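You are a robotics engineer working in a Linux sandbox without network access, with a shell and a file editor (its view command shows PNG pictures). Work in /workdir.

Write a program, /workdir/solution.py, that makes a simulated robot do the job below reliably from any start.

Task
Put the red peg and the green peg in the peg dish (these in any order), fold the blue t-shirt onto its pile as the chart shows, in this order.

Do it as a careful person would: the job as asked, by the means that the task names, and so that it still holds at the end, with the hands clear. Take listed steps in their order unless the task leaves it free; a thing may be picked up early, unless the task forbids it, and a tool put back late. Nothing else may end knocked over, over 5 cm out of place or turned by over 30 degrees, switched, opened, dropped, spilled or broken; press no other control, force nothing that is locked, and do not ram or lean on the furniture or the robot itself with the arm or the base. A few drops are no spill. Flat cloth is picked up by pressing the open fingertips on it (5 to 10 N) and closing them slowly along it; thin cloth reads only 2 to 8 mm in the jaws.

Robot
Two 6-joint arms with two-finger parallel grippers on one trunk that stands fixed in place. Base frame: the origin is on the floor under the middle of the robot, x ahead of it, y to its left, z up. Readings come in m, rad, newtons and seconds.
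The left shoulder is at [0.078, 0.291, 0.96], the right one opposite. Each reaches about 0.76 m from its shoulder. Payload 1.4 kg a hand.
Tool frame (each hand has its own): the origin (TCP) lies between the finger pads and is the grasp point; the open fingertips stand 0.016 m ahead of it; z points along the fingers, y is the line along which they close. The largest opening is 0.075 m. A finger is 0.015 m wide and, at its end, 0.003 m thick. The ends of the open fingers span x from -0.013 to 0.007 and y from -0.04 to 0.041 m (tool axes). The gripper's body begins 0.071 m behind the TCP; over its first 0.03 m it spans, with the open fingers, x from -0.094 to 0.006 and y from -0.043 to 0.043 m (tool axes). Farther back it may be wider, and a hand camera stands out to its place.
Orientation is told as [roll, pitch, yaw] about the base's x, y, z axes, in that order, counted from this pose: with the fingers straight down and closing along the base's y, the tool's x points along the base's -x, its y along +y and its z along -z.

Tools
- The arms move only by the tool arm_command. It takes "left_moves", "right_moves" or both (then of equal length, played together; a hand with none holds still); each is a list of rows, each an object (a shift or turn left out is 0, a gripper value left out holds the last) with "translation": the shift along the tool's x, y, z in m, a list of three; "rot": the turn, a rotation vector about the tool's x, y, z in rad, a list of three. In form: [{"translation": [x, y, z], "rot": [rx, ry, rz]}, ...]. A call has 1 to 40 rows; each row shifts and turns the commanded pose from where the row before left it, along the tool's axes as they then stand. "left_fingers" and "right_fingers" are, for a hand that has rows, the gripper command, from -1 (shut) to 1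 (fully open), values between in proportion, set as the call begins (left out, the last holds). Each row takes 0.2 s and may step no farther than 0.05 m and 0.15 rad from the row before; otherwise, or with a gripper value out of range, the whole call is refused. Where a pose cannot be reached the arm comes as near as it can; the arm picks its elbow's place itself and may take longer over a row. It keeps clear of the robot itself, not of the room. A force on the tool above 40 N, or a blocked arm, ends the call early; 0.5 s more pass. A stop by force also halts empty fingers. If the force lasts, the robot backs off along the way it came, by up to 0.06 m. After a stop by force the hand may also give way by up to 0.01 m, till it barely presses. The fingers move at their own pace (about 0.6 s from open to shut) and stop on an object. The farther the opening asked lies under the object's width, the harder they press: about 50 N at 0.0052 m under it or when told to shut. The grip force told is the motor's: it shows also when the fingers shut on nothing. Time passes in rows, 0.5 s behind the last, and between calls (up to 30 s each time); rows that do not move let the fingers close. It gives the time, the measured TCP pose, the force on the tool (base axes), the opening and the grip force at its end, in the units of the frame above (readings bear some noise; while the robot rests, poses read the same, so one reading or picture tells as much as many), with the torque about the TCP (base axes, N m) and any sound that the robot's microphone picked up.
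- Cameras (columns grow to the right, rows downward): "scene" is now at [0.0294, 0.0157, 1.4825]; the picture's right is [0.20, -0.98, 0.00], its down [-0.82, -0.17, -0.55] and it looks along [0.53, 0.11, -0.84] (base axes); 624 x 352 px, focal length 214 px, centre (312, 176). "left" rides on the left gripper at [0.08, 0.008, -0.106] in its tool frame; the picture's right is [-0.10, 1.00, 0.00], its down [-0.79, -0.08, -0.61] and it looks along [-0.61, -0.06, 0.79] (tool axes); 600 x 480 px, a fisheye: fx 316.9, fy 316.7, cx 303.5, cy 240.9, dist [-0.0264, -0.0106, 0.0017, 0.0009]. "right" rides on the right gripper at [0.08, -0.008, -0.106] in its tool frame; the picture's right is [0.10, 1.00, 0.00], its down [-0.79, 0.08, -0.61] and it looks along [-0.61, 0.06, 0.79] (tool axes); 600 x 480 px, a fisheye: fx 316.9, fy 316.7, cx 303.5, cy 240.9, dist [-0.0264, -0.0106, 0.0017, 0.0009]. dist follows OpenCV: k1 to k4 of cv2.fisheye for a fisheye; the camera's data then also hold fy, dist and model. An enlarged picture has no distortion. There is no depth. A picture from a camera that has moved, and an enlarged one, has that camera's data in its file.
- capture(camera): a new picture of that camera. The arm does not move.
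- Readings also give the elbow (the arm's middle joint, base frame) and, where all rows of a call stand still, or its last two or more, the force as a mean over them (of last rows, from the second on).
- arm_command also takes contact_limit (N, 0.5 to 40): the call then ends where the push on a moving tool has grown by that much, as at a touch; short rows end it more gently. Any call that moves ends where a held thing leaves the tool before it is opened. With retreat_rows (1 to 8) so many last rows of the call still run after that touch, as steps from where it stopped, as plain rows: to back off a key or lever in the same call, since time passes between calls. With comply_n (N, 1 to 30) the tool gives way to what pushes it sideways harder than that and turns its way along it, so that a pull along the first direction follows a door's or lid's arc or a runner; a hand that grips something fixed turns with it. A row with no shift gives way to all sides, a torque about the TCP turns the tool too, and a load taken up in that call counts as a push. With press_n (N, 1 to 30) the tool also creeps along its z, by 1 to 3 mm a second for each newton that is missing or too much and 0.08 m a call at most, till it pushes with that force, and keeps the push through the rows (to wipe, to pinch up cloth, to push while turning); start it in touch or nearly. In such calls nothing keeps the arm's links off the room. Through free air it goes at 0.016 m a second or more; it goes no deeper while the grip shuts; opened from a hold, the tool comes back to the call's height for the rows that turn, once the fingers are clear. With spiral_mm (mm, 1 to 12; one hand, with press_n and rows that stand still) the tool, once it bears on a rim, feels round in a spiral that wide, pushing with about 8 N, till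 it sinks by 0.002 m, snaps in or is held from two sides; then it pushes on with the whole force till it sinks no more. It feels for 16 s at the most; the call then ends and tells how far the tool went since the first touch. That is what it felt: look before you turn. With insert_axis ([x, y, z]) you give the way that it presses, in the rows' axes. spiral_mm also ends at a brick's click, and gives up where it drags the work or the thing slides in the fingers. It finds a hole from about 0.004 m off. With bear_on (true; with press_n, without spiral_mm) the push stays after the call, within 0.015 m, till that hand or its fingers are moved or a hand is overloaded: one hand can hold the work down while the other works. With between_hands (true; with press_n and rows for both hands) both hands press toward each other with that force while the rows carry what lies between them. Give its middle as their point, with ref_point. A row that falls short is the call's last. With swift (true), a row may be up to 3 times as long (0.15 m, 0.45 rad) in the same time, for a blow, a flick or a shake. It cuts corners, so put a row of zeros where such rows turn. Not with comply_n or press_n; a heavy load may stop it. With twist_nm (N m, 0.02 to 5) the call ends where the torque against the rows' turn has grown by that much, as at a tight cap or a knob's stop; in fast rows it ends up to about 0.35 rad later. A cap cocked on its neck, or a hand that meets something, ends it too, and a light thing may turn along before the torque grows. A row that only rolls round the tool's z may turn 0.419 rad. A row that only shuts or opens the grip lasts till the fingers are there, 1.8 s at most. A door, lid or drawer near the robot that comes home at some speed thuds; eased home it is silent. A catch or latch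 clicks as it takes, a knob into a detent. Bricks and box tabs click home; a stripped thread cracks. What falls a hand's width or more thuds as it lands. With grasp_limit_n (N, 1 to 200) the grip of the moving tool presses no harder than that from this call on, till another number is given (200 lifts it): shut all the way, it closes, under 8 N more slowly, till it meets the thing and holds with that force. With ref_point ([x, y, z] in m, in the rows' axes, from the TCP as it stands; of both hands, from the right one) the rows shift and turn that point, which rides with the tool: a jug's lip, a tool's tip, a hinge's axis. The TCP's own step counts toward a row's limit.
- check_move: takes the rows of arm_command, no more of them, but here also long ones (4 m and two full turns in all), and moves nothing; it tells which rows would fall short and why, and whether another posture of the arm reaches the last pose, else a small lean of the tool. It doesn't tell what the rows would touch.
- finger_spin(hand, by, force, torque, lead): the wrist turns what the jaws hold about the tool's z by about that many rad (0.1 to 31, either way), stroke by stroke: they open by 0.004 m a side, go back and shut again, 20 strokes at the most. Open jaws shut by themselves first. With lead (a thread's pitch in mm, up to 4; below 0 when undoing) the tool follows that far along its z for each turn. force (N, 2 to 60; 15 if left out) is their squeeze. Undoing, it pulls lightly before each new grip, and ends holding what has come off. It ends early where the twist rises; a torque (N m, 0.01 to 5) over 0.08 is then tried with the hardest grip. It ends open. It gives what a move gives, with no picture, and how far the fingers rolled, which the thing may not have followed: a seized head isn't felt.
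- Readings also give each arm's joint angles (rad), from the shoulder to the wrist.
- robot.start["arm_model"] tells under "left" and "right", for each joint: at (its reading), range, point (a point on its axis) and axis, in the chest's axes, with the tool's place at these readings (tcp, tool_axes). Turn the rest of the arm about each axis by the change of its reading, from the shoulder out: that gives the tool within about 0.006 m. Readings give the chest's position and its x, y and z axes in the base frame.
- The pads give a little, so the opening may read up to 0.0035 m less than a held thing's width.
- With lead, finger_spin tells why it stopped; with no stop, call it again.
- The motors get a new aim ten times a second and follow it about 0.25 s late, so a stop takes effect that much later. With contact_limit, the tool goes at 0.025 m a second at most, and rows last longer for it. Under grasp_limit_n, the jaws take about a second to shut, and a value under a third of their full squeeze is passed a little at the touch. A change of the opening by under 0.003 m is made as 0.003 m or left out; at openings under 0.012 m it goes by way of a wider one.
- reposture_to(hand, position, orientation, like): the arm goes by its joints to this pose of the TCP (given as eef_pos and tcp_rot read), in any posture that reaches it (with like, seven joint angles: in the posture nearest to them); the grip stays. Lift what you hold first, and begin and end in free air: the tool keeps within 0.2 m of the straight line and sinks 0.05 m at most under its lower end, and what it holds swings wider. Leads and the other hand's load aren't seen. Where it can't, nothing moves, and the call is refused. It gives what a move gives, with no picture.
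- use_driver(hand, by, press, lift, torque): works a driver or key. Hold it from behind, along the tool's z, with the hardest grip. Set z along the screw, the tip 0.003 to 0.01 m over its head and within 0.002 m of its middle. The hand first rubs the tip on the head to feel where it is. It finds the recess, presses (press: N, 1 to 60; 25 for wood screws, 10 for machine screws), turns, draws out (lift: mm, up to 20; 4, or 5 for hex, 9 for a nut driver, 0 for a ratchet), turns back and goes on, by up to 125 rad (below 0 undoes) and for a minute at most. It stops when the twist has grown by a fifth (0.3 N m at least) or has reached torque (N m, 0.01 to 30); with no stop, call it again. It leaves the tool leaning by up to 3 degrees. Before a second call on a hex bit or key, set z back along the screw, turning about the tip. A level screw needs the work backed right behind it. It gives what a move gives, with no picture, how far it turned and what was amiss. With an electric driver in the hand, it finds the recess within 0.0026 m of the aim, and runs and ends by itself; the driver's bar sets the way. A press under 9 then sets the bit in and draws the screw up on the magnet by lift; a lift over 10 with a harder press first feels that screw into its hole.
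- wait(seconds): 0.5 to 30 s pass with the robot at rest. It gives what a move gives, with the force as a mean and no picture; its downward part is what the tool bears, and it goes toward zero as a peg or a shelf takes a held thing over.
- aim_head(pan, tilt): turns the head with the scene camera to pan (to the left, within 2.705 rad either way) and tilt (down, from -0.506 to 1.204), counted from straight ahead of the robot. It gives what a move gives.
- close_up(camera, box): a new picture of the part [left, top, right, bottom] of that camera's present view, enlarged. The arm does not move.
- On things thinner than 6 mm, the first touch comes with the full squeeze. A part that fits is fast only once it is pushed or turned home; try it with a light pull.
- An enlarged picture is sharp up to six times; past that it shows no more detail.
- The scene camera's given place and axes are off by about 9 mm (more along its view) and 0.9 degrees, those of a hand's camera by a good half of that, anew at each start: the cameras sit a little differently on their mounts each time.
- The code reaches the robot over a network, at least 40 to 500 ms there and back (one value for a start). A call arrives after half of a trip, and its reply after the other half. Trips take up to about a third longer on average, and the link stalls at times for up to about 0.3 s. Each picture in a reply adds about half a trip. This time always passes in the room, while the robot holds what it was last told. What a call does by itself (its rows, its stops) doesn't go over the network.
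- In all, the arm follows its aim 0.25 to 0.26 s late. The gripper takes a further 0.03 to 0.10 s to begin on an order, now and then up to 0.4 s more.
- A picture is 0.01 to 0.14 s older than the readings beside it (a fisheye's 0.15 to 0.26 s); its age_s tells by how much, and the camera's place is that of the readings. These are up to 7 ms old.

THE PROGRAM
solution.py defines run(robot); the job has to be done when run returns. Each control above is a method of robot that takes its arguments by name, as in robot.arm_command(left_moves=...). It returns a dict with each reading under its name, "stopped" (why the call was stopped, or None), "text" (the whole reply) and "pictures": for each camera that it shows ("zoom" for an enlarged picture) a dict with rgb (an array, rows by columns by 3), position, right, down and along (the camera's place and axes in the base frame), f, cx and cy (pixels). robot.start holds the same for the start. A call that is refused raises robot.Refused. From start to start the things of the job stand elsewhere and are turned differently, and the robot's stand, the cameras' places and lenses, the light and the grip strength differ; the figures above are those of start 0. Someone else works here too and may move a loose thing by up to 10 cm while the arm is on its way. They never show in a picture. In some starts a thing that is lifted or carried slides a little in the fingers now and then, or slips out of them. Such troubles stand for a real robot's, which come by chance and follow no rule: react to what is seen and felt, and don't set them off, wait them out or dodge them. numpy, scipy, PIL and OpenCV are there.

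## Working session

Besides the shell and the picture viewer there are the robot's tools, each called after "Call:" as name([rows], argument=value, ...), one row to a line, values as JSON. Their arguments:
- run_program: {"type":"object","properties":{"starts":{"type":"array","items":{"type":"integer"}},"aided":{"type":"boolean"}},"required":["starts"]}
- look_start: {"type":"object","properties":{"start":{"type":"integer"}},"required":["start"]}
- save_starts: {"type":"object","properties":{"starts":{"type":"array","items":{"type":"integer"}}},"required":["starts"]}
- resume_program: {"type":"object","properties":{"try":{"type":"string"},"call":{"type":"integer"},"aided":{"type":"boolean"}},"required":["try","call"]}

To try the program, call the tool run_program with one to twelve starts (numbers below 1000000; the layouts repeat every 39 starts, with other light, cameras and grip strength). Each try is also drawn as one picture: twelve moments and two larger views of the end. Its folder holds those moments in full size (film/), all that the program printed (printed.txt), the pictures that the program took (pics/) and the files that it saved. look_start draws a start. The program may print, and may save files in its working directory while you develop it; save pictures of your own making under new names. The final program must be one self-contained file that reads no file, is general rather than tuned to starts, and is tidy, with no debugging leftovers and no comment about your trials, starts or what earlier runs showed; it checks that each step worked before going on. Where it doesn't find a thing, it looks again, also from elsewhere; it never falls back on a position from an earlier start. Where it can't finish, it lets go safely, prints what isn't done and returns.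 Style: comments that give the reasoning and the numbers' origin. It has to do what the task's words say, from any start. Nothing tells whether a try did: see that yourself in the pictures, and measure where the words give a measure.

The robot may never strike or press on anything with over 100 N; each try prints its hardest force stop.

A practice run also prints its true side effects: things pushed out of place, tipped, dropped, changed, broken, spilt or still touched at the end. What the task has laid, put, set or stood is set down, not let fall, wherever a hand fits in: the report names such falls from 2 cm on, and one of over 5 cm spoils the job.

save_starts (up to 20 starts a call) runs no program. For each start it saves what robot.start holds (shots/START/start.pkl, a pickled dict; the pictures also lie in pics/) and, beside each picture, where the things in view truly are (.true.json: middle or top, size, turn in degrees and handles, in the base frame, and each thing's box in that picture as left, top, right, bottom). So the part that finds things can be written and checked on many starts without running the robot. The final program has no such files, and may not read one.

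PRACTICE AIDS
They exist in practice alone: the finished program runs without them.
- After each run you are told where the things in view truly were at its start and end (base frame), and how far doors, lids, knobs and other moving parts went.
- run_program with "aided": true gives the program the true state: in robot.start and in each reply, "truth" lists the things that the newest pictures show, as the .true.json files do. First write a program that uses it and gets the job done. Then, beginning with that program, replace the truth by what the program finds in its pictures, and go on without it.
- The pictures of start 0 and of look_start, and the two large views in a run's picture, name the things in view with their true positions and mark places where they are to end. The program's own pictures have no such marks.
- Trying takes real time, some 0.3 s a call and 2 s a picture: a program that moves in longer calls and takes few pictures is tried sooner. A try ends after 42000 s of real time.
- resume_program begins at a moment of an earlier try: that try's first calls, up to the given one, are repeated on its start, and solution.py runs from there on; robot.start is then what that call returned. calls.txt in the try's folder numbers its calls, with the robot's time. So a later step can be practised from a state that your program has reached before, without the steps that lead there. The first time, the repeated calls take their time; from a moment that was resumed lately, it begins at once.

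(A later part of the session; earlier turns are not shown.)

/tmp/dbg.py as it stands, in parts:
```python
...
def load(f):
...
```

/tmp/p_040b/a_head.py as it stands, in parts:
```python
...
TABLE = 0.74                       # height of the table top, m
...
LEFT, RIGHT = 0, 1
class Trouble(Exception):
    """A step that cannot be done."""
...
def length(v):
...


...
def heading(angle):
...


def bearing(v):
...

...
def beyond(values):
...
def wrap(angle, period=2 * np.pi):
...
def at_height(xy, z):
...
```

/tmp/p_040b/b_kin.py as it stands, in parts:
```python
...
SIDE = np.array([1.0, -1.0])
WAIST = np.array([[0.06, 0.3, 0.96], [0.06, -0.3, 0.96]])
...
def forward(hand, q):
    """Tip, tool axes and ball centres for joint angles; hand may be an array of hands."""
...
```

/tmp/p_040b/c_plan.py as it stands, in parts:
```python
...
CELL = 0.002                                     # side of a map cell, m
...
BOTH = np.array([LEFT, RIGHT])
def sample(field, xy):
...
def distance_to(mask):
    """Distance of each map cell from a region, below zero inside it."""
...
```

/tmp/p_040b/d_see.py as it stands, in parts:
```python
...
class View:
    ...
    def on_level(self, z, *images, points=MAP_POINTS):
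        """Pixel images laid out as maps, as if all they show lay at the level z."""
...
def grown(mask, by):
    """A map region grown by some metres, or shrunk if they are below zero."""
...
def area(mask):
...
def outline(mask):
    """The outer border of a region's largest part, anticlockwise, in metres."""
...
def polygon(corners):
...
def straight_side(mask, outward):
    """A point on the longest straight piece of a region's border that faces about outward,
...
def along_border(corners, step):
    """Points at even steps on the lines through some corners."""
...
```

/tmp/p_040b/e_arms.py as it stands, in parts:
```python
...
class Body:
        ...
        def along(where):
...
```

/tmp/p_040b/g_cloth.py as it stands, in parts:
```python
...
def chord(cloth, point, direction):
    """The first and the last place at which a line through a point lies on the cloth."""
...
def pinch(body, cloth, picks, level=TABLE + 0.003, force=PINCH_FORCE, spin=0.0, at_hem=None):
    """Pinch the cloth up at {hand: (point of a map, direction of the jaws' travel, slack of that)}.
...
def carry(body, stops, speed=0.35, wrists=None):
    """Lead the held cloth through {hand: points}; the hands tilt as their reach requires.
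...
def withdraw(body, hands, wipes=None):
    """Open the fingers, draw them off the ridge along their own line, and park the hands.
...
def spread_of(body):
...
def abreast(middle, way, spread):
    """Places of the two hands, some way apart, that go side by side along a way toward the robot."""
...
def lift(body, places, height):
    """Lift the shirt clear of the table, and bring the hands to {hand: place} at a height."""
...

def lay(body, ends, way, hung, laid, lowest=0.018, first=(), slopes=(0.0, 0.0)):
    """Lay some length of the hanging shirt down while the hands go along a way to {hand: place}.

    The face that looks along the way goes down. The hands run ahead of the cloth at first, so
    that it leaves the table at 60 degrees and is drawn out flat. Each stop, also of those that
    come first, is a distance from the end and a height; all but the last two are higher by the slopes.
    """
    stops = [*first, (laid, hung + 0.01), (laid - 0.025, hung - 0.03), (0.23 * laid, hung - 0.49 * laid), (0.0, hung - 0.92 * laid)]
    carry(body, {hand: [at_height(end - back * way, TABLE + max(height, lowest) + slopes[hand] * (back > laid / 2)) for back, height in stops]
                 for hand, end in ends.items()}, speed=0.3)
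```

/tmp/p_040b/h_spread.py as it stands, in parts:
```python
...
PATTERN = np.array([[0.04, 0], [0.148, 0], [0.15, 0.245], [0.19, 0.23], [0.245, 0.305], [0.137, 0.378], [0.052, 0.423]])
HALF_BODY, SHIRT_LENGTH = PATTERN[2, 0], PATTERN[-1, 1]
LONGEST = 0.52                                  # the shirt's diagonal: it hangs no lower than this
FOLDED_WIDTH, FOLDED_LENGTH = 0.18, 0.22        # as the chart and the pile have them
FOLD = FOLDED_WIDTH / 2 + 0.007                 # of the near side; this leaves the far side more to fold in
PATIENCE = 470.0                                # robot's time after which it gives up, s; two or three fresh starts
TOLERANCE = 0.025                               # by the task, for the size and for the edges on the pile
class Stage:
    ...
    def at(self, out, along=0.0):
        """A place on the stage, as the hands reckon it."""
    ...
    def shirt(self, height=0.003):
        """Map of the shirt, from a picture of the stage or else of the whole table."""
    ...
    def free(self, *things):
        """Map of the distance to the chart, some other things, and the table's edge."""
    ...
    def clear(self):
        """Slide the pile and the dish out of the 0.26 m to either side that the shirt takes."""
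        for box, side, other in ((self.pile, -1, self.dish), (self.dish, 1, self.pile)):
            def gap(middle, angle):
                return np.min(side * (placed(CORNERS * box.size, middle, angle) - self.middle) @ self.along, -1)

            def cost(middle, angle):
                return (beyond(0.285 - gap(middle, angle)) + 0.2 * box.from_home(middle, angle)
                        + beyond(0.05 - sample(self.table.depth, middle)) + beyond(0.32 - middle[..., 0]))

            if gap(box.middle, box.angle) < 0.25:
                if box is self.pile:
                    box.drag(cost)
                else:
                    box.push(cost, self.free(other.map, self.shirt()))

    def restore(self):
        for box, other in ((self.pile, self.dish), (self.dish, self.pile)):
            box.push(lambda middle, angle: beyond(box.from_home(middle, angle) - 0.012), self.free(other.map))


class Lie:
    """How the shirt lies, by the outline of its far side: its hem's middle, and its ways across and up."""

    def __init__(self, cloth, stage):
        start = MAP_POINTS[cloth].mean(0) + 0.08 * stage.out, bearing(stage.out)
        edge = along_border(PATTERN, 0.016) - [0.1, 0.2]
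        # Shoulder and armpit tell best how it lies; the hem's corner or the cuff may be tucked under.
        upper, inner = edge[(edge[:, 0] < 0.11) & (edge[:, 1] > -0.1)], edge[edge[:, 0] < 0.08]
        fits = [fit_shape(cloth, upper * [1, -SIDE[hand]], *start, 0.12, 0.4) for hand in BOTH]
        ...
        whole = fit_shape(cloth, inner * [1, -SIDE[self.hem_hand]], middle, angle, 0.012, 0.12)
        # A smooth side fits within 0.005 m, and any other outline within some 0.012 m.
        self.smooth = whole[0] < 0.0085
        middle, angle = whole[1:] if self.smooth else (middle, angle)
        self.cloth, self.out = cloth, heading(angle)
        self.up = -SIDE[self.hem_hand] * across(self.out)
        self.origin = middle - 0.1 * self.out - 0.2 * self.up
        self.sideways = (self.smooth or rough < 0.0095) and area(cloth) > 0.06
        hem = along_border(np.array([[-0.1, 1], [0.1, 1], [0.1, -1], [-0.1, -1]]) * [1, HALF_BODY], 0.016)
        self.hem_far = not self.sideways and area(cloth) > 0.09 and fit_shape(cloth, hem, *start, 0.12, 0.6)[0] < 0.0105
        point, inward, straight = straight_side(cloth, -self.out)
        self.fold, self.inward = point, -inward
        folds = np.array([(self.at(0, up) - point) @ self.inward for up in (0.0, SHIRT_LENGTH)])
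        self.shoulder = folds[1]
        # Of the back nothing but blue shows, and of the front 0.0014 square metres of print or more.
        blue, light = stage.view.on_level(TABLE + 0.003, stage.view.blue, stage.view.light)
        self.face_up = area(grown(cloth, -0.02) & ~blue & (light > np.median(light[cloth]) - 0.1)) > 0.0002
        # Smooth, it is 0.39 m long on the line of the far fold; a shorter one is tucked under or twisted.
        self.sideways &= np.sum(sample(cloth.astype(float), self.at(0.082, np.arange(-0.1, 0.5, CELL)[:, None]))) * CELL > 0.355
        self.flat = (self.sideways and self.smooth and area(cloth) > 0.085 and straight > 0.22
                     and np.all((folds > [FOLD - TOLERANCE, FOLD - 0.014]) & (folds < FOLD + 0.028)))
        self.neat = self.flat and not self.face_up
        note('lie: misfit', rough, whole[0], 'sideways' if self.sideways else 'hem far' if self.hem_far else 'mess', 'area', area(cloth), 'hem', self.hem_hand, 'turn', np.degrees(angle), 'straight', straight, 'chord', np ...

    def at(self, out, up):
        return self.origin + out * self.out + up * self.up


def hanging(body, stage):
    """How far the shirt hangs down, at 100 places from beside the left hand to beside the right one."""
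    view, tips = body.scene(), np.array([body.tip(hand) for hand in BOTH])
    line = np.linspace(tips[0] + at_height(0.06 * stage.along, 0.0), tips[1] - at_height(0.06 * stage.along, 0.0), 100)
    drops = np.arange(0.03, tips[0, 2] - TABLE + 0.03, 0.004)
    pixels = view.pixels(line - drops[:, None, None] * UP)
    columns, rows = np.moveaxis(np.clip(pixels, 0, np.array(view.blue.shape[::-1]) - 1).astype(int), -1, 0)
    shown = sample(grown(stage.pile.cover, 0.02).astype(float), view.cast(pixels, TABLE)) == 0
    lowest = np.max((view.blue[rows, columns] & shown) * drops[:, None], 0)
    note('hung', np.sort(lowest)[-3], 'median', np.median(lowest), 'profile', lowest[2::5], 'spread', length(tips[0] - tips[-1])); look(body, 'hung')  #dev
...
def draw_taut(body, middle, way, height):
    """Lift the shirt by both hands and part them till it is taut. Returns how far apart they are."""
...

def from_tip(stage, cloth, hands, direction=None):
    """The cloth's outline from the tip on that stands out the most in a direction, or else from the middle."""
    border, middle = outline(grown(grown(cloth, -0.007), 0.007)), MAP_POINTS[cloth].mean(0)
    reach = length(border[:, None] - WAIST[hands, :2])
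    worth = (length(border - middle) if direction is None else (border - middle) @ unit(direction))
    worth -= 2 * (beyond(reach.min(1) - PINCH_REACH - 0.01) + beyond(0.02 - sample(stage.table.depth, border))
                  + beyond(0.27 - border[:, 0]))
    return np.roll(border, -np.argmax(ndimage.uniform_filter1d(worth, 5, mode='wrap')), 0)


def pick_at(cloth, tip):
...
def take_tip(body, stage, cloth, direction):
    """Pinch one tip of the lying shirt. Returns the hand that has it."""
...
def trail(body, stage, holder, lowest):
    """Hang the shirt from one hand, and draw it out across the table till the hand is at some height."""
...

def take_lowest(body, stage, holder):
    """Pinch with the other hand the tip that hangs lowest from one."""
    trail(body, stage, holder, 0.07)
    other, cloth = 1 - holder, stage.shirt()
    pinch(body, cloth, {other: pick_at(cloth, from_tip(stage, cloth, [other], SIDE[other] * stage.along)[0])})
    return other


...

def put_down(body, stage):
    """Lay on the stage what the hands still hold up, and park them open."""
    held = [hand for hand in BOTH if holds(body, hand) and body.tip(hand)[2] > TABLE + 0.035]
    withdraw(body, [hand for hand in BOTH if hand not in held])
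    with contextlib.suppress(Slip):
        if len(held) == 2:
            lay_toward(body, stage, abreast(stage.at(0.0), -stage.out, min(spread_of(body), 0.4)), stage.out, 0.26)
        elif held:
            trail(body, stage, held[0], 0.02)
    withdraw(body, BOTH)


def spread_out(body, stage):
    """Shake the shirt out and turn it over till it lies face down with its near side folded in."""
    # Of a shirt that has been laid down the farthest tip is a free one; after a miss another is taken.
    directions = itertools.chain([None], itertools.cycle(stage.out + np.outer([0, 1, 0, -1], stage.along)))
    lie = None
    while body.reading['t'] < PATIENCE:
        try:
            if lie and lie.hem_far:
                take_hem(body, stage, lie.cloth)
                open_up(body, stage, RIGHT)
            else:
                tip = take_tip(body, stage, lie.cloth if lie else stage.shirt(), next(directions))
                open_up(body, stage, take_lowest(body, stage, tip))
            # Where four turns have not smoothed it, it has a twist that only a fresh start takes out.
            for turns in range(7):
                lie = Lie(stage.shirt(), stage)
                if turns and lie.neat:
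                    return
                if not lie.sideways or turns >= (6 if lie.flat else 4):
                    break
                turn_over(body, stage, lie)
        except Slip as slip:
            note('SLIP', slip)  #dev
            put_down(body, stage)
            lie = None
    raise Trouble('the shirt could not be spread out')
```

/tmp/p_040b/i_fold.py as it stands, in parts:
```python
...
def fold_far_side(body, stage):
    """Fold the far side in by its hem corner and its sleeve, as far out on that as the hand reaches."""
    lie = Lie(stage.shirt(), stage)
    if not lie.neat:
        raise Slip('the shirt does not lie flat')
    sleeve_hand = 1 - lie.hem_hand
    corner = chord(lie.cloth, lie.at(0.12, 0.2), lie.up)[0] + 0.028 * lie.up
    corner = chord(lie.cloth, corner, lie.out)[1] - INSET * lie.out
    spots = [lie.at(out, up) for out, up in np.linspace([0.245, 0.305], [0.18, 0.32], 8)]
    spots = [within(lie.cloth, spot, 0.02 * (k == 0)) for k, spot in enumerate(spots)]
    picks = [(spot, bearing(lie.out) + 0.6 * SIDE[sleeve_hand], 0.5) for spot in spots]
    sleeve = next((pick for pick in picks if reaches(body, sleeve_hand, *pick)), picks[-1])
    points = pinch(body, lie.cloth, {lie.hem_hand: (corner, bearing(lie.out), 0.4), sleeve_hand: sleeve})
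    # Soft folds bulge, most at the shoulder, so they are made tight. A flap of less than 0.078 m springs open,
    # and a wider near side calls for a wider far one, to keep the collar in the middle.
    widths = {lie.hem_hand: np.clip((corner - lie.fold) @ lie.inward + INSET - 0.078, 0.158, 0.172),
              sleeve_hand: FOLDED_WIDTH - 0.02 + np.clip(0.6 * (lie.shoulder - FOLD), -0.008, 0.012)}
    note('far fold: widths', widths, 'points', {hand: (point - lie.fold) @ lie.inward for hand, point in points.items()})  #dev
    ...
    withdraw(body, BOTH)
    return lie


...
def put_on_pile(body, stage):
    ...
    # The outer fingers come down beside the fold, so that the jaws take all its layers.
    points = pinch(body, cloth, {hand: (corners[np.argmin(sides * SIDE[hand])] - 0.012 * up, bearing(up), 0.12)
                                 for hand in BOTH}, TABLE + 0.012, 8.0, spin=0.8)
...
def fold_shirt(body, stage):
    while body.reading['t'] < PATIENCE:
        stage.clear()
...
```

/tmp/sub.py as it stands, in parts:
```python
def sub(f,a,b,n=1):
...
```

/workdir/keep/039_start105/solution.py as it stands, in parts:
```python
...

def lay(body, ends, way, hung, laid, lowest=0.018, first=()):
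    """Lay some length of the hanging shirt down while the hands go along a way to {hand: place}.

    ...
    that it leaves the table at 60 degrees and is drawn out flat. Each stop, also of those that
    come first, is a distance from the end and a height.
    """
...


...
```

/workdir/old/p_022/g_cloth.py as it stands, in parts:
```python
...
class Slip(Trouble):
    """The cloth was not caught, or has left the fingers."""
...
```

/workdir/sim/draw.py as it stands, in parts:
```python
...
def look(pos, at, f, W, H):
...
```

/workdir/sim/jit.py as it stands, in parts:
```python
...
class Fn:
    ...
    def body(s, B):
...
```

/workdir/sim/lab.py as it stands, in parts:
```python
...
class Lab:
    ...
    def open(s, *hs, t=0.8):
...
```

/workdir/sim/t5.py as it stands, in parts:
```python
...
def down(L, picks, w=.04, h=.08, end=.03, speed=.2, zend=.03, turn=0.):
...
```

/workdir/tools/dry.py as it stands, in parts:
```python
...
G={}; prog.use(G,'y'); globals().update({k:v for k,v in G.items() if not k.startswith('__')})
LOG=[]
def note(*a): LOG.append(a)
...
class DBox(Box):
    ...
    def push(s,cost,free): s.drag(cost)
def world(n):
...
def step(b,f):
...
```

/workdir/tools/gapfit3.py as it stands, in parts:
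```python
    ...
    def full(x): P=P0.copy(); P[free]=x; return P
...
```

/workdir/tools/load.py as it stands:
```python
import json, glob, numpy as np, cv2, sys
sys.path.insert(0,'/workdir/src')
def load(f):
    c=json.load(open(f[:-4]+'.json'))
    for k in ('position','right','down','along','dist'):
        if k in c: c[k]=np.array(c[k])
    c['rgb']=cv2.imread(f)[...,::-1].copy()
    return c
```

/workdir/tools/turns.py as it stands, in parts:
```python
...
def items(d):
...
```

View /workdir/view/a.png

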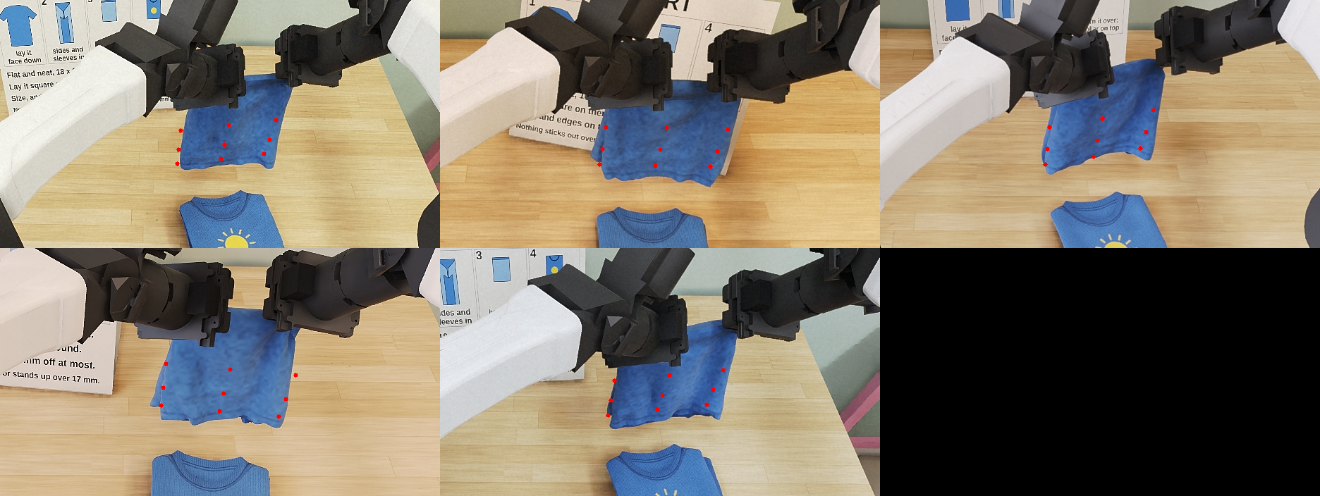

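```bash
cd /workdir; cat > /tmp/ed1.py <<'E'
from sub import sub
import re
f='p/h_spread.py'
s=open('/workdir/'+f).read()
def cut(a,b,new=''):
    global s
    i=s.index(a); j=s.index(b,i); s=s[:i]+new+s[j:]
cut('FOLD = FOLDED_WIDTH','PATIENCE','FOLD = FOLDED_WIDTH / 2                         # from the middle line\n')
cut('        hem = along_border(np.array([[-0.1, 1]','    def at(self, out, up):','''        # Smooth, it is 0.39 m long on the line of the far fold; a shorter one is tucked under or twisted.
        self.sideways &= np.sum(sample(cloth.astype(float), self.at(FOLD - 0.008, np.arange(-0.1, 0.5, CELL)[:, None]))) * CELL > 0.355
        # The sleeve draws the fit by up to 0.015 m, so the collar is told by its own far peak.
        border = outline(cloth)
        outs, ups = np.array([self.out, self.up]) @ (border - self.origin).T
        self.peak = border[np.argmax(ndimage.uniform_filter1d(ups - 2 * beyond(np.abs(outs - PEAK) - 0.03), 7, mode='wrap'))]
        self.fold, outward, straight = straight_side(cloth, -self.out)
        self.inward = -outward
        hem, self.shoulder = (np.array([self.origin, self.peak]) - self.fold) @ self.inward - [0, PEAK]
        # Of the back nothing but blue shows, and of the front 0.0014 square metres of print or more.
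        blue, light = stage.view.on_level(TABLE + 0.003, stage.view.blue, stage.view.light)
        self.face_up = area(grown(cloth, -0.02) & ~blue & (light > np.median(light[cloth]) - 0.1)) > 0.0002
        # Below the sleeves the light changes by 1 to 2 % a cell on smooth cloth, and by 3 % or more at a pleat.
        back = self.at(np.arange(0.02, 0.125, CELL)[:, None, None], np.arange(0.04, 0.19, CELL)[:, None])
        pleat = np.percentile(ndimage.gaussian_gradient_magnitude(sample(light, back), 2), 97)
        self.neat = (self.sideways and self.smooth and area(cloth) > 0.085 and straight > 0.22 and pleat < 0.028 and not self.face_up
                     and FOLD - 0.02 < min(hem, self.shoulder) and hem < FOLD + 0.035 and self.shoulder < FOLD + 0.022)
        note('lie: misfit', rough, whole[0], 'sideways' if self.sideways else 'mess', 'area', area(cloth), 'hem', self.hem_hand, 'turn', np.degrees(angle), 'straight', straight, 'chord', np.sum(sample(cloth.astype(float), self.at(0.082, np.arange(-0.1, 0.5, CELL)[:, None]))) * CELL, 'UP' if self.face_up else 'DOWN', 'folds', np.array([hem, self.shoulder]), 'neat', self.neat, 'pleat', pleat)  #dev

''')
s=s.replace("HALF_BODY, SHIRT_LENGTH = PATTERN[2, 0], PATTERN[-1, 1]","HALF_BODY, (PEAK, SHIRT_LENGTH) = PATTERN[2, 0], PATTERN[-1] + [0.003, 0]")
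cut('def take_lowest','def put_down','''def take_outermost(body, stage, holder, direction):
    """Pinch with the other hand the tip that stands out the most in a direction. Returns that hand."""
    other, cloth = 1 - holder, stage.shirt()
    pinch(body, cloth, {other: pick_at(cloth, from_tip(stage, cloth, [other], direction)[0])})
    return other


def lay_doubled(body, stage, holder, spread, deepest, aside):
    """Lay the shirt down with its lowest tip out, and let go with the other hand than the holder.

    That tip hangs aside from the middle, to the left. It comes to lie within reach of the free hand.
    """
    side, other = SIDE[holder], 1 - holder
    ends = abreast(stage.at(stage.near, np.clip(-0.03 * side - aside, -0.06, 0.06)), -stage.out, spread)
    lay(body, ends, -stage.out, max(deepest, 0.285), np.clip(0.53 - ends[holder][0], 0.18, 0.285), 0.08)
    # The hand that keeps its grip leans out of the head's view of the cloth.
    carry(body, {other: [at_height(stage.at(stage.near + 0.03, -side * min(spread / 2, 0.17)), TABLE + 0.03)],
                 holder: [at_height(ends[holder], TABLE + 0.08)]}, wrists=[[np.r_[0, 0.6 * side * stage.along]]] * 2)
    withdraw(body, [other])


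def lay_toward(body, stage, ends, out, hung):
    """Lay the hanging shirt down toward the robot, till the hands are at {hand: place}, and let it go.

    A sleeve hangs up to 0.1 m lower than the body, curled toward the robot, and is brushed out over
    the table first, from as far out as the chart allows. The body is drawn 0.03 m, which smooths it.
    """
    far = min(min((stage.at(0.305) - end) @ out, sample(distance_to(stage.table.chart), end + 0.25 * out) + 0.235)
              for end in ends.values())
    laid = min(hung + 0.03, far - 0.025)
    lift(body, {hand: end + far * out for hand, end in ends.items()}, hung + 0.12)
    look(body, 'hung2')  #dev
    lay(body, ends, -out, hung, laid, first=[(far - 0.01, hung + 0.08), (laid + 0.015, hung + 0.055)])
    look(body, 'laid')  #dev
    withdraw(body, BOTH)


def lay_sideways(body, stage, spread, hung):
    """Lay the shirt that hangs by its hem across the table, with the hem to the right, and let it go."""
    way = heading(bearing(-stage.along) + SLANT)
    ends = abreast(stage.at(OUT, -ALONG), way, spread)
    lift(body, {hand: end - 0.43 * way for hand, end in ends.items()}, hung + 0.07)
    look(body, 'hung2')  #dev
    lay(body, ends, way, hung, hung + 0.01)
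    look(body, 'laid')  #dev
    withdraw(body, BOTH)
    stage.hem_hand = RIGHT


def take_hem(body, stage):
    """Pinch both corners of a hem that lies on the far side."""
    cloth = stage.shirt()
    pinch(body, cloth, {hand: pick_at(cloth, from_tip(stage, cloth, [hand], stage.out + SIDE[hand] * stage.along)[0])
                        for hand in BOTH})


def open_up(body, stage, newer):
    """Pass the shirt from corner to corner till it hangs by its hem, where it falls smooth, and lay it down.

    One hand keeps its corner, as a rule the one with the newer grip, and the other goes for the tip
    that hangs lowest. How the shirt hangs tells what they hold, by PATTERN: from the hem, which is
    0.22 to 0.3 m between the pinches, it hangs 0.4 m all along. From both cuffs the hem hangs level,
    0.27 m down or more, and is there to be taken. From a cuff and the opposite corner of the hem,
    the blunt tip of the other sleeve hangs lowest, nearer to the hem, and then the cuff is kept.
    """
    for _ in range(7):
        spread = draw_taut(body, stage.at(0.16), -stage.out, 0.48)
        drops = hanging(body, stage)
        median, low, lower, deepest = np.percentile(drops, [50, 62, 85, 98])
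        aside = (0.5 - np.argsort(drops)[-8:].mean() / 99) * (spread + 0.135)
        if spread < 0.305 and median > 0.33:
            note('ROUND end newer', newer, 'median', median)  #dev
            return lay_sideways(body, stage, spread, np.clip(median, 0.38, 0.41))
        if spread > 0.35 and low > 0.255 and lower - low < 0.03:
            note('ROUND cuffs newer', newer)  #dev
            lay_toward(body, stage, abreast(stage.at(max(stage.near, -0.085)), -stage.out, spread), stage.out, 0.26)
            take_hem(body, stage)
            continue
        holder = 1 - newer if spread > 0.395 and aside * SIDE[newer] > 0.02 and lower > 0.88 * deepest else newer
        note('ROUND', 'diagonal' if holder == newer else 'swap', 'newer', newer, 'aside', aside, 'deepest', deepest)  #dev
        lay_doubled(body, stage, holder, spread, deepest, aside)
        newer = take_outermost(body, stage, holder, stage.out)
    raise Slip('the shirt does not hang open')


def turn_over(body, stage, lie):
    """Lift the shirt by the line on which its far side is to be folded, and lay it down toward the robot.

    That turns it over, with that side and its sleeve folded in on top, and what lay creased on the
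    near side falls open.
    """
    # Where the shirt lies narrow its near side covers that line, so then it is only taken by its
    # edge. Face down it needs two turns anyway, and the first may as well do that.
    narrow = area(lie.cloth) < 0.078 or lie.shoulder < (0.035 if lie.face_up else FOLD - TOLERANCE)
    # The ridge in the fingers falls outward by 0.008 m at the hem, and inward by 0.01 m at the shoulder.
    lines = np.full(2, HALF_BODY - 0.025) if narrow else FOLD + np.array([-0.008, 0.01])
    stage.hem_hand = lie.hem_hand
    hem = chord(lie.cloth, lie.at(lines[0], 0.2), lie.up)[0] + 0.032 * lie.up
    side = (chord(lie.cloth, hem, lie.out)[1] - hem) @ lie.out
    hem += np.clip(side - (HALF_BODY - lines[0]), -0.02, 0.02) * lie.out
    shoulder = chord(lie.cloth, lie.peak + (lines[1] - PEAK) * lie.out, lie.up)[1] - 0.022 * lie.up
    pinch(body, lie.cloth, {lie.hem_hand: (hem, bearing(lie.out), 0.4), 1 - lie.hem_hand: (shoulder, bearing(lie.out), 0.4)},
          at_hem=lie.hem_hand)
    # The shoulders need the most reach later on, so it is laid as far toward the hem's side as
    # leaves the near hem corner within reach of the other hand.
    shifts = SIDE[lie.hem_hand] * np.linspace(-0.06, 0.03, 10)
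    corners = stage.at(-0.075, shifts[:, None] + 0.18 * SIDE[lie.hem_hand])
    shift = shifts[np.argmin(np.abs(length(corners - WAIST[1 - lie.hem_hand, :2]) - 0.56))]
    # The shoulders lie a little farther out, which leaves both hands room there when the hem comes up.
    out = heading(bearing(stage.out) + 0.07 * SIDE[lie.hem_hand])
    # It also lies as near to the robot as gives a hand 0.05 m between the far sleeve and the chart.
    room = sample(distance_to(stage.table.chart), stage.at(0.26, shift - 0.1 * SIDE[lie.hem_hand]))
    ends = abreast(stage.at(np.clip(room - 0.05, -0.027, 0) - 0.078, shift), -out, spread_of(body) + 0.012)
    lay_toward(body, stage, ends, out, min(HALF_BODY + lines[0] + 0.006, 0.26))


SLANT, OUT, ALONG = 0.0, 0.025, 0.17
''')
cut('def spread_out','    raise Trouble(\'the shirt could not be spread','''def spread_out(body, stage):
    """Shake the shirt out and turn it over till it lies face down with its near side folded in."""
    # Of a shirt that has been laid down the farthest tip is a free one; after a miss another is taken.
    directions = itertools.chain([None], itertools.cycle(stage.out + np.outer([0, 1, 0, -1], stage.along)))
    while body.reading['t'] < PATIENCE:
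        try:
            holder = take_tip(body, stage, stage.shirt(), next(directions))
            trail(body, stage, holder, 0.07)
            open_up(body, stage, take_outermost(body, stage, holder, -SIDE[holder] * stage.along))
            # Where six turns have not smoothed it, it has a twist that only a fresh start takes out.
            for turns in range(7):
                lie = Lie(stage.shirt(), stage)
                if turns and lie.neat:
                    return
                if not lie.sideways or turns >= (6 if lie.smooth else 3):
                    break
                turn_over(body, stage, lie)
        except Slip as slip:
            note('SLIP', slip)  #dev
            put_down(body, stage)
''')
s=s.replace('''    """The cloth's outline from the tip on that stands out the most in a direction, or else from the middle."""''','''    """The tip of the cloth that stands out the most in a direction, or else from the middle."""''')
s=s.replace("return np.roll(border, -np.argmax(ndimage.uniform_filter1d(worth, 5, mode='wrap')), 0)","return border[np.argmax(ndimage.uniform_filter1d(worth, 5, mode='wrap'))]")
s=re.sub(r"from_tip\((.*?)\)\[0\]",r"outermost(\1)",s).replace('def from_tip','def outermost')
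s=s.replace("if gap(box.middle, box.angle) < 0.25:","if gap(box.middle, box.angle) < 0.262:")
cut('    def restore(self):','class Lie','''    def restore(self):
        """Push both back to within 0.02 m and 0.2 rad; more pushes would only shift the pile's layers."""
        for box, other in ((self.pile, self.dish), (self.dish, self.pile)):
            box.push(lambda middle, angle: (beyond(length(middle - box.home[0]) - 0.018)
                                            + 0.1 * beyond(np.abs(wrap(angle - box.home[1])) - 0.2)), self.free(other.map))


''')
open('/workdir/'+f,'w').write(s)
sub('p/g_cloth.py',''', first=(), slopes=(0.0, 0.0)):''',', first=()):')
sub('p/g_cloth.py','''is a distance from the end and a height; all but the last two are higher by the slopes.''','is a distance from the end and a height.')
sub('p/g_cloth.py',''' + slopes[hand] * (back > laid / 2))''',')')
sub('p/i_fold.py','0.6 * (lie.shoulder - FOLD), -0.008, 0.012)','0.6 * (lie.shoulder - FOLD + 0.005), -0.008, 0.012)')
sub('p/i_fold.py','- 0.012 * up, bearing(up), 0.12)','- 0.007 * up, bearing(up), 0.12)')
E
PYTHONPATH=/tmp python /tmp/ed1.py; grep -n "outermost" p/*.py
cat > /tmp/dside.py <<'E'
import sys; sys.path.insert(0,'/workdir/tools')
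from dry import *
def job(n,slant,out,along,spread):
    b,st=world(n); G.update(SLANT=slant,OUT=out,ALONG=along)
    st.cloth=polygon([st.at(a,c) for a,c in ((-0.1,-0.2),(-0.02,-0.15),(0.2,-0.15),(0.2,0.15),(-0.02,0.15),(-0.1,0.2))])
    def f():
        take_hem(b,st); lift(b,abreast(st.at(0.16),-st.out,spread),0.48); LOG.clear(); b.paths.clear(); lay_sideways(b,st,spread,0.40)
    r=step(b,f); q=b.last[1][-1]; t,ax,_=forward(BOTH,q)
    return f'{n} mid {st.middle.round(2)} {slant} {out} {along} {spread}: {r} tips {t[:,:2].round(2).tolist()} tilt {np.arccos(-ax[:,2,2]).round(2)}'
if __name__=='__main__':
    from multiprocessing import Pool
    import itertools
    for r in Pool(2).starmap(job,list(itertools.product(*eval(sys.argv[1])))): print(r)
E
OMP_NUM_THREADS=1 python /tmp/dside.py "([3,5],[-0.15,0,0.15],[0.0,0.03],[0.14,0.18],[0.27])"
```

```text
p/d_see.py:101:    The outermost 2 % at each side do not count, so that a small tip does not move the box.
p/h_spread.py:151:def outermost(stage, cloth, hands, direction=None):
p/h_spread.py:168:    tip = outermost(stage, cloth, BOTH, direction)
p/h_spread.py:182:def take_outermost(body, stage, holder, direction):
p/h_spread.py:185:    pinch(body, cloth, {other: pick_at(cloth, outermost(stage, cloth, [other], direction))})
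p/h_spread.py:234:    pinch(body, cloth, {hand: pick_at(cloth, outermost(stage, cloth, [hand], stage.out + SIDE[hand] * stage.along))
p/h_spread.py:263:        newer = take_outermost(body, stage, holder, stage.out)
p/h_spread.py:319:            open_up(body, stage, take_outermost(body, stage, holder, -SIDE[holder] * stage.along))
3 mid [0.38 0.06] -0.15 0.0 0.14 0.27: 58 26 . . gap  min 37 [] tips [[0.25, -0.06], [0.51, -0.1]] tilt [0.13 0.36]
3 mid [0.38 0.06] -0.15 0.0 0.18 0.27: 29 . . . gap  min 35 [] tips [[0.25, -0.1], [0.51, -0.14]] tilt [0.14 0.32]
3 mid [0.38 0.06] -0.15 0.03 0.14 0.27: 77 45 . . gap  min 48 [] tips [[0.28, -0.06], [0.54, -0.1]] tilt [0.4  0.37]
3 mid [0.38 0.06] -0.15 0.03 0.18 0.27: 49 17 . . gap  min 56 [] tips [[0.28, -0.1], [0.54, -0.14]] tilt [0.6  0.49]
3 mid [0.38 0.06] 0 0.0 0.14 0.27: 41 9 . . gap  min 37 [] tips [[0.25, -0.08], [0.51, -0.08]] tilt [0.17 0.28]
3 mid [0.38 0.06] 0 0.0 0.18 0.27: 14 . . . gap  min 30 [] tips [[0.25, -0.12], [0.51, -0.12]] tilt [0.11 0.33]
3 mid [0.38 0.06] 0 0.03 0.14 0.27: 58 26 . . gap  min 22 [] tips [[0.27, -0.08], [0.54, -0.08]] tilt [0.05 0.36]
3 mid [0.38 0.06] 0 0.03 0.18 0.27: 28 . . . gap  min 19 [] tips [[0.27, -0.12], [0.54, -0.12]] tilt [0.05 0.38]
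3 mid [0.38 0.06] 0.15 0.0 0.14 0.27: 20 . . . gap  min 46 [] tips [[0.25, -0.1], [0.51, -0.06]] tilt [0.49 0.13]
3 mid [0.38 0.06] 0.15 0.0 0.18 0.27: . . . . gap  min 18 [] tips [[0.25, -0.14], [0.52, -0.1]] tilt [0.34 0.42]
3 mid [0.38 0.06] 0.15 0.03 0.14 0.27: 34 . . . gap  min 19 [] tips [[0.28, -0.1], [0.54, -0.06]] tilt [0.03 0.38]
3 mid [0.38 0.06] 0.15 0.03 0.18 0.27: 9 . . . gap  min 19 [] tips [[0.28, -0.14], [0.54, -0.1]] tilt [0.02 0.39]
5 mid [0.38 0.  ] -0.15 0.0 0.14 0.27: 18 . . . gap  min 33 [] tips [[0.25, -0.12], [0.51, -0.16]] tilt [0.29 0.13]
5 mid [0.38 0.  ] -0.15 0.0 0.18 0.27: . . . . gap  min 39 [] tips [[0.25, -0.16], [0.51, -0.2]] tilt [0.43 0.09]
5 mid [0.38 0.  ] -0.15 0.03 0.14 0.27: 36 . . . gap  min 41 [] tips [[0.28, -0.12], [0.54, -0.16]] tilt [0.37 0.15]
5 mid [0.38 0.  ] -0.15 0.03 0.18 0.27: 13 . . . gap  min 26 [] tips [[0.28, -0.16], [0.54, -0.2]] tilt [0.24 0.22]
5 mid [0.38 0.  ] 0 0.0 0.14 0.27: . . . . gap  min 39 [] tips [[0.25, -0.14], [0.51, -0.14]] tilt [0.47 0.13]
5 mid [0.38 0.  ] 0 0.0 0.18 0.27: . . . . gap  min 37 [] tips [[0.25, -0.18], [0.51, -0.18]] tilt [0.51 0.13]
5 mid [0.38 0.  ] 0 0.03 0.14 0.27: 16 . . . gap  min 39 [] tips [[0.28, -0.14], [0.54, -0.14]] tilt [0.44 0.2 ]
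5 mid [0.38 0.  ] 0 0.03 0.18 0.27: . . . . gap  min 20 [] tips [[0.27, -0.18], [0.54, -0.18]] tilt [0.32 0.22]
5 mid [0.38 0.  ] 0.15 0.0 0.14 0.27: . 82 . . gap  min 17 [] tips [[0.23, -0.13], [0.52, -0.13]] tilt [1.46 0.14]
5 mid [0.38 0.  ] 0.15 0.0 0.18 0.27: . . . . gap  min 16 [] tips [[0.25, -0.2], [0.51, -0.16]] tilt [0.62 0.23]
5 mid [0.38 0.  ] 0.15 0.03 0.14 0.27: . . . . gap  min 35 [] tips [[0.28, -0.16], [0.54, -0.12]] tilt [0.49 0.22]
5 mid [0.38 0.  ] 0.15 0.03 0.18 0.27: . . . . gap  min 36 [] tips [[0.28, -0.2], [0.54, -0.16]] tilt [0.56 0.21]
```

```bash
cd /workdir; cat > /tmp/ed2.py <<'E'
from sub import sub
f='p/h_spread.py'
sub(f,'''    way = heading(bearing(-stage.along) + SLANT)
    ends = abreast(stage.at(OUT, -ALONG), way, spread)
    lift(body, {hand: end - 0.43 * way for hand, end in ends.items()}, hung + 0.07)
''','''    way = heading(bearing(-stage.along) + SLANT)
    ends = abreast(stage.at(np.clip(stage.near + 0.135, 0.015, 0.04), -np.clip(0.18 + stage.middle[1], 0.16, 0.21)), way, spread)
    lift(body, {hand: end - (hung + 0.01) * way for hand, end in ends.items()}, hung + 0.06)
''')
sub(f,"SLANT, OUT, ALONG = 0.0, 0.025, 0.17","SLANT = 0.05")
sub(f,"np.clip(stage.near + 0.135, 0.015, 0.04)","np.clip(0.14 - sample(stage.table.depth, stage.middle), 0.01, 0.04)")
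E
PYTHONPATH=/tmp python /tmp/ed2.py; OMP_NUM_THREADS=1 python /tmp/dside.py "([n for n in range(39) if n not in (22,23,29,33)],[0.05],[0.0],[0],[0.27])"; python - <<'E'
import pickle,numpy as np
L=pickle.load(open('/workdir/sim/layouts.pkl','rb'))
for n in range(39): print(n,np.round(L[n]['front'],2),np.round(L[n]['chart'],2),end=' | ' if n%3<2 else '\n')
E
```

```text
0 mid [0.47 0.  ] 0.05 0.0 0 0.27: 24 11 . . gap  min 37 [] tips [[0.37, -0.19], [0.64, -0.17]] tilt [0.28 0.52]
1 mid [0.44 0.  ] 0.05 0.0 0 0.27: 10 . . . gap  min 20 [] tips [[0.34, -0.19], [0.61, -0.17]] tilt [0.25 0.61]
2 mid [0.38 0.  ] 0.05 0.0 0 0.27: . . . . gap  min 38 [] tips [[0.26, -0.19], [0.52, -0.17]] tilt [0.55 0.18]
3 mid [0.38 0.06] 0.05 0.0 0 0.27: . . . . gap  min 20 [] tips [[0.25, -0.16], [0.52, -0.14]] tilt [0.08 0.4 ]
4 mid [0.39 0.  ] 0.05 0.0 0 0.27: . . . . gap  min 30 [] tips [[0.29, -0.19], [0.56, -0.17]] tilt [0.2  0.28]
5 mid [0.38 0.  ] 0.05 0.0 0 0.27: . . . . gap  min 38 [] tips [[0.26, -0.19], [0.52, -0.17]] tilt [0.55 0.18]
6 mid [0.4 0. ] 0.05 0.0 0 0.27: . 23 . . gap  min 18 [] tips [[0.3, -0.16], [0.57, -0.18]] tilt [1.13 0.4 ]
7 mid [0.44 0.  ] 0.05 0.0 0 0.27: . . . . gap  min 37 [] tips [[0.34, -0.19], [0.61, -0.17]] tilt [0.26 0.47]
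8 mid [0.38 0.02] 0.05 0.0 0 0.27: . . . . gap  min 36 [] tips [[0.26, -0.19], [0.53, -0.17]] tilt [0.54 0.23]
9 mid [0.38 0.02] 0.05 0.0 0 0.27: . . . . gap  min 37 [] tips [[0.26, -0.19], [0.52, -0.17]] tilt [0.56 0.2 ]
10 mid [0.38 0.  ] 0.05 0.0 0 0.27: . . . . gap  min 38 [] tips [[0.26, -0.19], [0.53, -0.17]] tilt [0.54 0.2 ]
11 mid [0.38 0.  ] 0.05 0.0 0 0.27: . . . . gap  min 38 [] tips [[0.26, -0.19], [0.52, -0.17]] tilt [0.55 0.18]
12 mid [0.38 0.  ] 0.05 0.0 0 0.27: . . . . gap  min 38 [] tips [[0.26, -0.19], [0.52, -0.17]] tilt [0.55 0.17]
13 mid [0.38 0.  ] 0.05 0.0 0 0.27: . . . . gap  min 38 [] tips [[0.26, -0.19], [0.52, -0.17]] tilt [0.55 0.18]
14 mid [0.38 0.  ] 0.05 0.0 0 0.27: . . . . gap  min 38 [] tips [[0.26, -0.19], [0.52, -0.17]] tilt [0.55 0.18]
15 mid [0.38 0.  ] 0.05 0.0 0 0.27: . . . . gap  min 38 [] tips [[0.26, -0.19], [0.52, -0.17]] tilt [0.55 0.18]
16 mid [0.38 0.05] 0.05 0.0 0 0.27: . 10 . . gap  min 16 [] tips [[0.25, -0.17], [0.53, -0.16]] tilt [0.88 0.31]
17 mid [0.38 0.  ] 0.05 0.0 0 0.27: . . . . gap  min 38 [] tips [[0.26, -0.19], [0.52, -0.17]] tilt [0.55 0.18]
18 mid [0.38 0.02] 0.05 0.0 0 0.27: . . . . gap  min 34 [] tips [[0.26, -0.19], [0.52, -0.17]] tilt [0.49 0.14]
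19 mid [0.38 0.  ] 0.05 0.0 0 0.27: . . . . gap  min 38 [] tips [[0.26, -0.19], [0.52, -0.17]] tilt [0.55 0.18]
20 mid [0.38 0.  ] 0.05 0.0 0 0.27: . . . . gap  min 38 [] tips [[0.26, -0.19], [0.52, -0.17]] tilt [0.55 0.18]
21 mid [0.38 0.  ] 0.05 0.0 0 0.27: . . . . gap  min 38 [] tips [[0.26, -0.19], [0.52, -0.17]] tilt [0.55 0.18]
24 mid [0.4 0. ] 0.05 0.0 0 0.27: . . . . gap  min 39 [] tips [[0.3, -0.19], [0.57, -0.17]] tilt [0.57 0.25]
25 mid [ 0.38 -0.01] 0.05 0.0 0 0.27: . . . . gap  min 39 [] tips [[0.25, -0.19], [0.52, -0.17]] tilt [0.52 0.17]
26 mid [0.38 0.  ] 0.05 0.0 0 0.27: . . . . gap  min 39 [] tips [[0.28, -0.19], [0.55, -0.17]] tilt [0.52 0.2 ]
27 mid [0.38 0.  ] 0.05 0.0 0 0.27: . . . . gap  min 38 [] tips [[0.26, -0.19], [0.52, -0.17]] tilt [0.55 0.18]
28 mid [0.4 0. ] 0.05 0.0 0 0.27: . . . . gap  min 39 [] tips [[0.3, -0.19], [0.57, -0.17]] tilt [0.56 0.25]
30 mid [ 0.39 -0.01] 0.05 0.0 0 0.27: . . . . gap  min 22 [] tips [[0.29, -0.19], [0.56, -0.17]] tilt [0.11 0.28]
31 mid [0.4 0. ] 0.05 0.0 0 0.27: . . . . gap  min 39 [] tips [[0.3, -0.19], [0.57, -0.17]] tilt [0.56 0.25]
32 mid [0.38 0.02] 0.05 0.0 0 0.27: . . . . gap  min 37 [] tips [[0.26, -0.19], [0.52, -0.17]] tilt [0.31 0.17]
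34 mid [0.39 0.  ] 0.05 0.0 0 0.27: . . . . gap  min 20 [] tips [[0.28, -0.19], [0.55, -0.17]] tilt [0.05 0.3 ]
35 mid [0.39 0.  ] 0.05 0.0 0 0.27: . . . . gap  min 30 [] tips [[0.29, -0.19], [0.56, -0.17]] tilt [0.2  0.28]
36 mid [0.38 0.  ] 0.05 0.0 0 0.27: . . . . gap  min 38 [] tips [[0.26, -0.19], [0.52, -0.17]] tilt [0.55 0.18]
37 mid [0.38 0.03] 0.05 0.0 0 0.27: . . . . gap  min 24 [] tips [[0.26, -0.19], [0.53, -0.17]] tilt [0.09 0.5 ]
38 mid [0.38 0.  ] 0.05 0.0 0 0.27: . . . . gap  min 38 [] tips [[0.26, -0.19], [0.52, -0.17]] tilt [0.55 0.18]
0 [0.01 0.38] [ 0.85 -0.16  0.36] | 1 [0.01 0.34] [0.85 0.13 0.13] | 2 [0.   0.24] [ 0.77 -0.07  0.23]
3 [0.   0.19] [ 0.62 -0.15 -0.26] | 4 [0.01 0.28] [0.79 0.05 0.27] | 5 [-0.01  0.22] [ 0.75 -0.02  0.16]
6 [0.  0.3] [ 0.81  0.04 -0.24] | 7 [-0.01  0.33] [ 0.87 -0.08  0.08] | 8 [-0.01  0.18] [ 0.68  0.12 -0.32]
9 [0.   0.21] [ 0.67  0.24 -0.11] | 10 [-0.01  0.26] [ 0.76  0.18 -0.03] | 11 [0.03 0.21] [ 0.76  0.2  -0.06]
12 [0.  0.1] [0.64 0.2  0.04] | 13 [0.   0.23] [ 0.73 -0.03  0.33] | 14 [0.02 0.2 ] [0.7  0.15 0.09]
15 [-0.02  0.25] [ 0.74 -0.08 -0.22] | 16 [0.01 0.22] [ 0.7  -0.3   0.35] | 17 [-0.01  0.23] [ 0.77 -0.04 -0.14]
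18 [0.  0.1] [0.66 0.04 0.18] | 19 [-0.01  0.24] [ 0.76 -0.01 -0.29] | 20 [0.   0.24] [ 0.74  0.   -0.26]
21 [0.  0.1] [0.75 0.11 0.16] | 22 [-0.78  0.15] [ 0.55 -0.42 -0.46] | 23 [-0.78  0.24] [ 0.62 -0.41 -0.55]
24 [0.01 0.29] [0.85 0.23 0.17] | 25 [0.  0.2] [ 0.69  0.09 -0.31] | 26 [0.   0.27] [ 0.77  0.2  -0.1 ]
27 [0.   0.24] [ 0.73 -0.05  0.27] | 28 [0.   0.29] [0.81 0.05 0.23] | 29 [-0.78  0.34] [ 0.62 -0.64 -0.97]
30 [-0.02  0.28] [ 0.75 -0.14  0.17] | 31 [0.   0.29] [ 0.76  0.06 -0.15] | 32 [0.  0.1] [ 0.64 -0.01 -0.13]
33 [-0.79  0.22] [ 0.49 -0.46 -0.81] | 34 [-0.02  0.28] [ 0.8   0.19 -0.05] | 35 [-0.01  0.28] [0.81 0.12 0.29]
36 [-0.01  0.22] [ 0.75 -0.29  0.16] | 37 [0.   0.19] [ 0.66  0.01 -0.25] | 38 [0.   0.19] [ 0.69 -0.21  0.11]
```

```bash
cd /workdir; python - <<'E'
import sys,re,glob; sys.path.insert(0,'/workdir/tools')
from turns import *
import pickle
H=pickle.load(open('/tmp/hangs.pkl','rb'))
for d in sorted(glob.glob('keep/039_start*')+glob.glob('keep/040_start*')):
    txt=open(d+'/log.txt').read(); st=re.search(r'# stage \[(.*?)\]',txt)
    for it in items(d):
        if it['tag']=='lie':
            h=[r for r in H if r['d']==d[-3:] and 0<it['t']-r['t']<20 and set(r['lab'])=={'C','c'}]
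            if h or 'hem far' in it['more']:
                C=np.array(eval(re.search(r"own_corners': (\[\[.*?\]\])",it['true']).group(1)))
                print(d[-3:],round(it['t']),st.group(1),'cuffs' if h else '     ','low',h and np.percentile(h[0]['low'],62).round(2),'true drop',h and (h[0]['tips'][:,2].mean()-h[0]['C'][:2,2]).round(2),'hem',C[:2,:2].round(2).tolist(),'hov',np.round(it['hov'],2).tolist()[:2],'hem far' in it['more'])
E
```

```text
105 101 0.38 0.   cuffs low 0.27 true drop [0.26 0.28] hem [[0.53, -0.17], [0.56, 0.14]] hov [[0.54, 0.13], [0.53, -0.14]] True
t84 443 0.39 0.         low [] true drop [] hem [[0.61, 0.12], [0.61, -0.16]] hov [[0.6, 0.13], [0.6, -0.14]] True
t90 131 0.38 0.   cuffs low 0.28 true drop [0.25 0.27] hem [[0.52, -0.2], [0.55, 0.1]] hov [[0.55, 0.09], [0.52, -0.18]] True
t94 114 0.38 0.   cuffs low 0.3 true drop [0.27 0.3 ] hem [[0.51, -0.22], [0.59, 0.08]] hov [[0.57, 0.07], [0.52, -0.19]] True
117 239 0.47 0.   cuffs low 0.35 true drop [0.36 0.33] hem [[0.72, 0.17], [0.71, -0.12]] hov [[0.62, 0.15], [0.61, -0.13]] True
120 114 0.37 0.06 cuffs low 0.33 true drop [0.28 0.31] hem [[0.5, -0.16], [0.56, 0.15]] hov [[0.54, 0.14], [0.5, -0.12]] True
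122 269 0.38 0.   cuffs low 0.36 true drop [0.33 0.33] hem [[0.58, -0.13], [0.56, 0.17]] hov [[0.55, 0.17], [0.57, -0.11]] True
126 264 0.38 0.   cuffs low 0.26 true drop [0.27 0.3 ] hem [[0.54, 0.18], [0.56, -0.1]] hov [[0.54, 0.18], [0.57, -0.09]] True
131 99 0.38 0.   cuffs low 0.29 true drop [0.29 0.27] hem [[0.52, 0.18], [0.54, -0.12]] hov [[0.52, 0.17], [0.53, -0.11]] True
134 120 0.38 0.   cuffs low 0.27 true drop [0.28 0.24] hem [[0.54, -0.16], [0.54, 0.14]] hov [[0.52, 0.04]] False
134 199 0.38 0.   cuffs low 0.3 true drop [0.29 0.3 ] hem [[0.55, -0.2], [0.56, 0.11]] hov [[0.54, 0.09], [0.53, -0.19]] True
149 296 0.37  0.015 cuffs low 0.31 true drop [0.3  0.29] hem [[0.58, -0.17], [0.6, 0.14]] hov [[0.58, 0.15], [0.56, -0.13]] True
```

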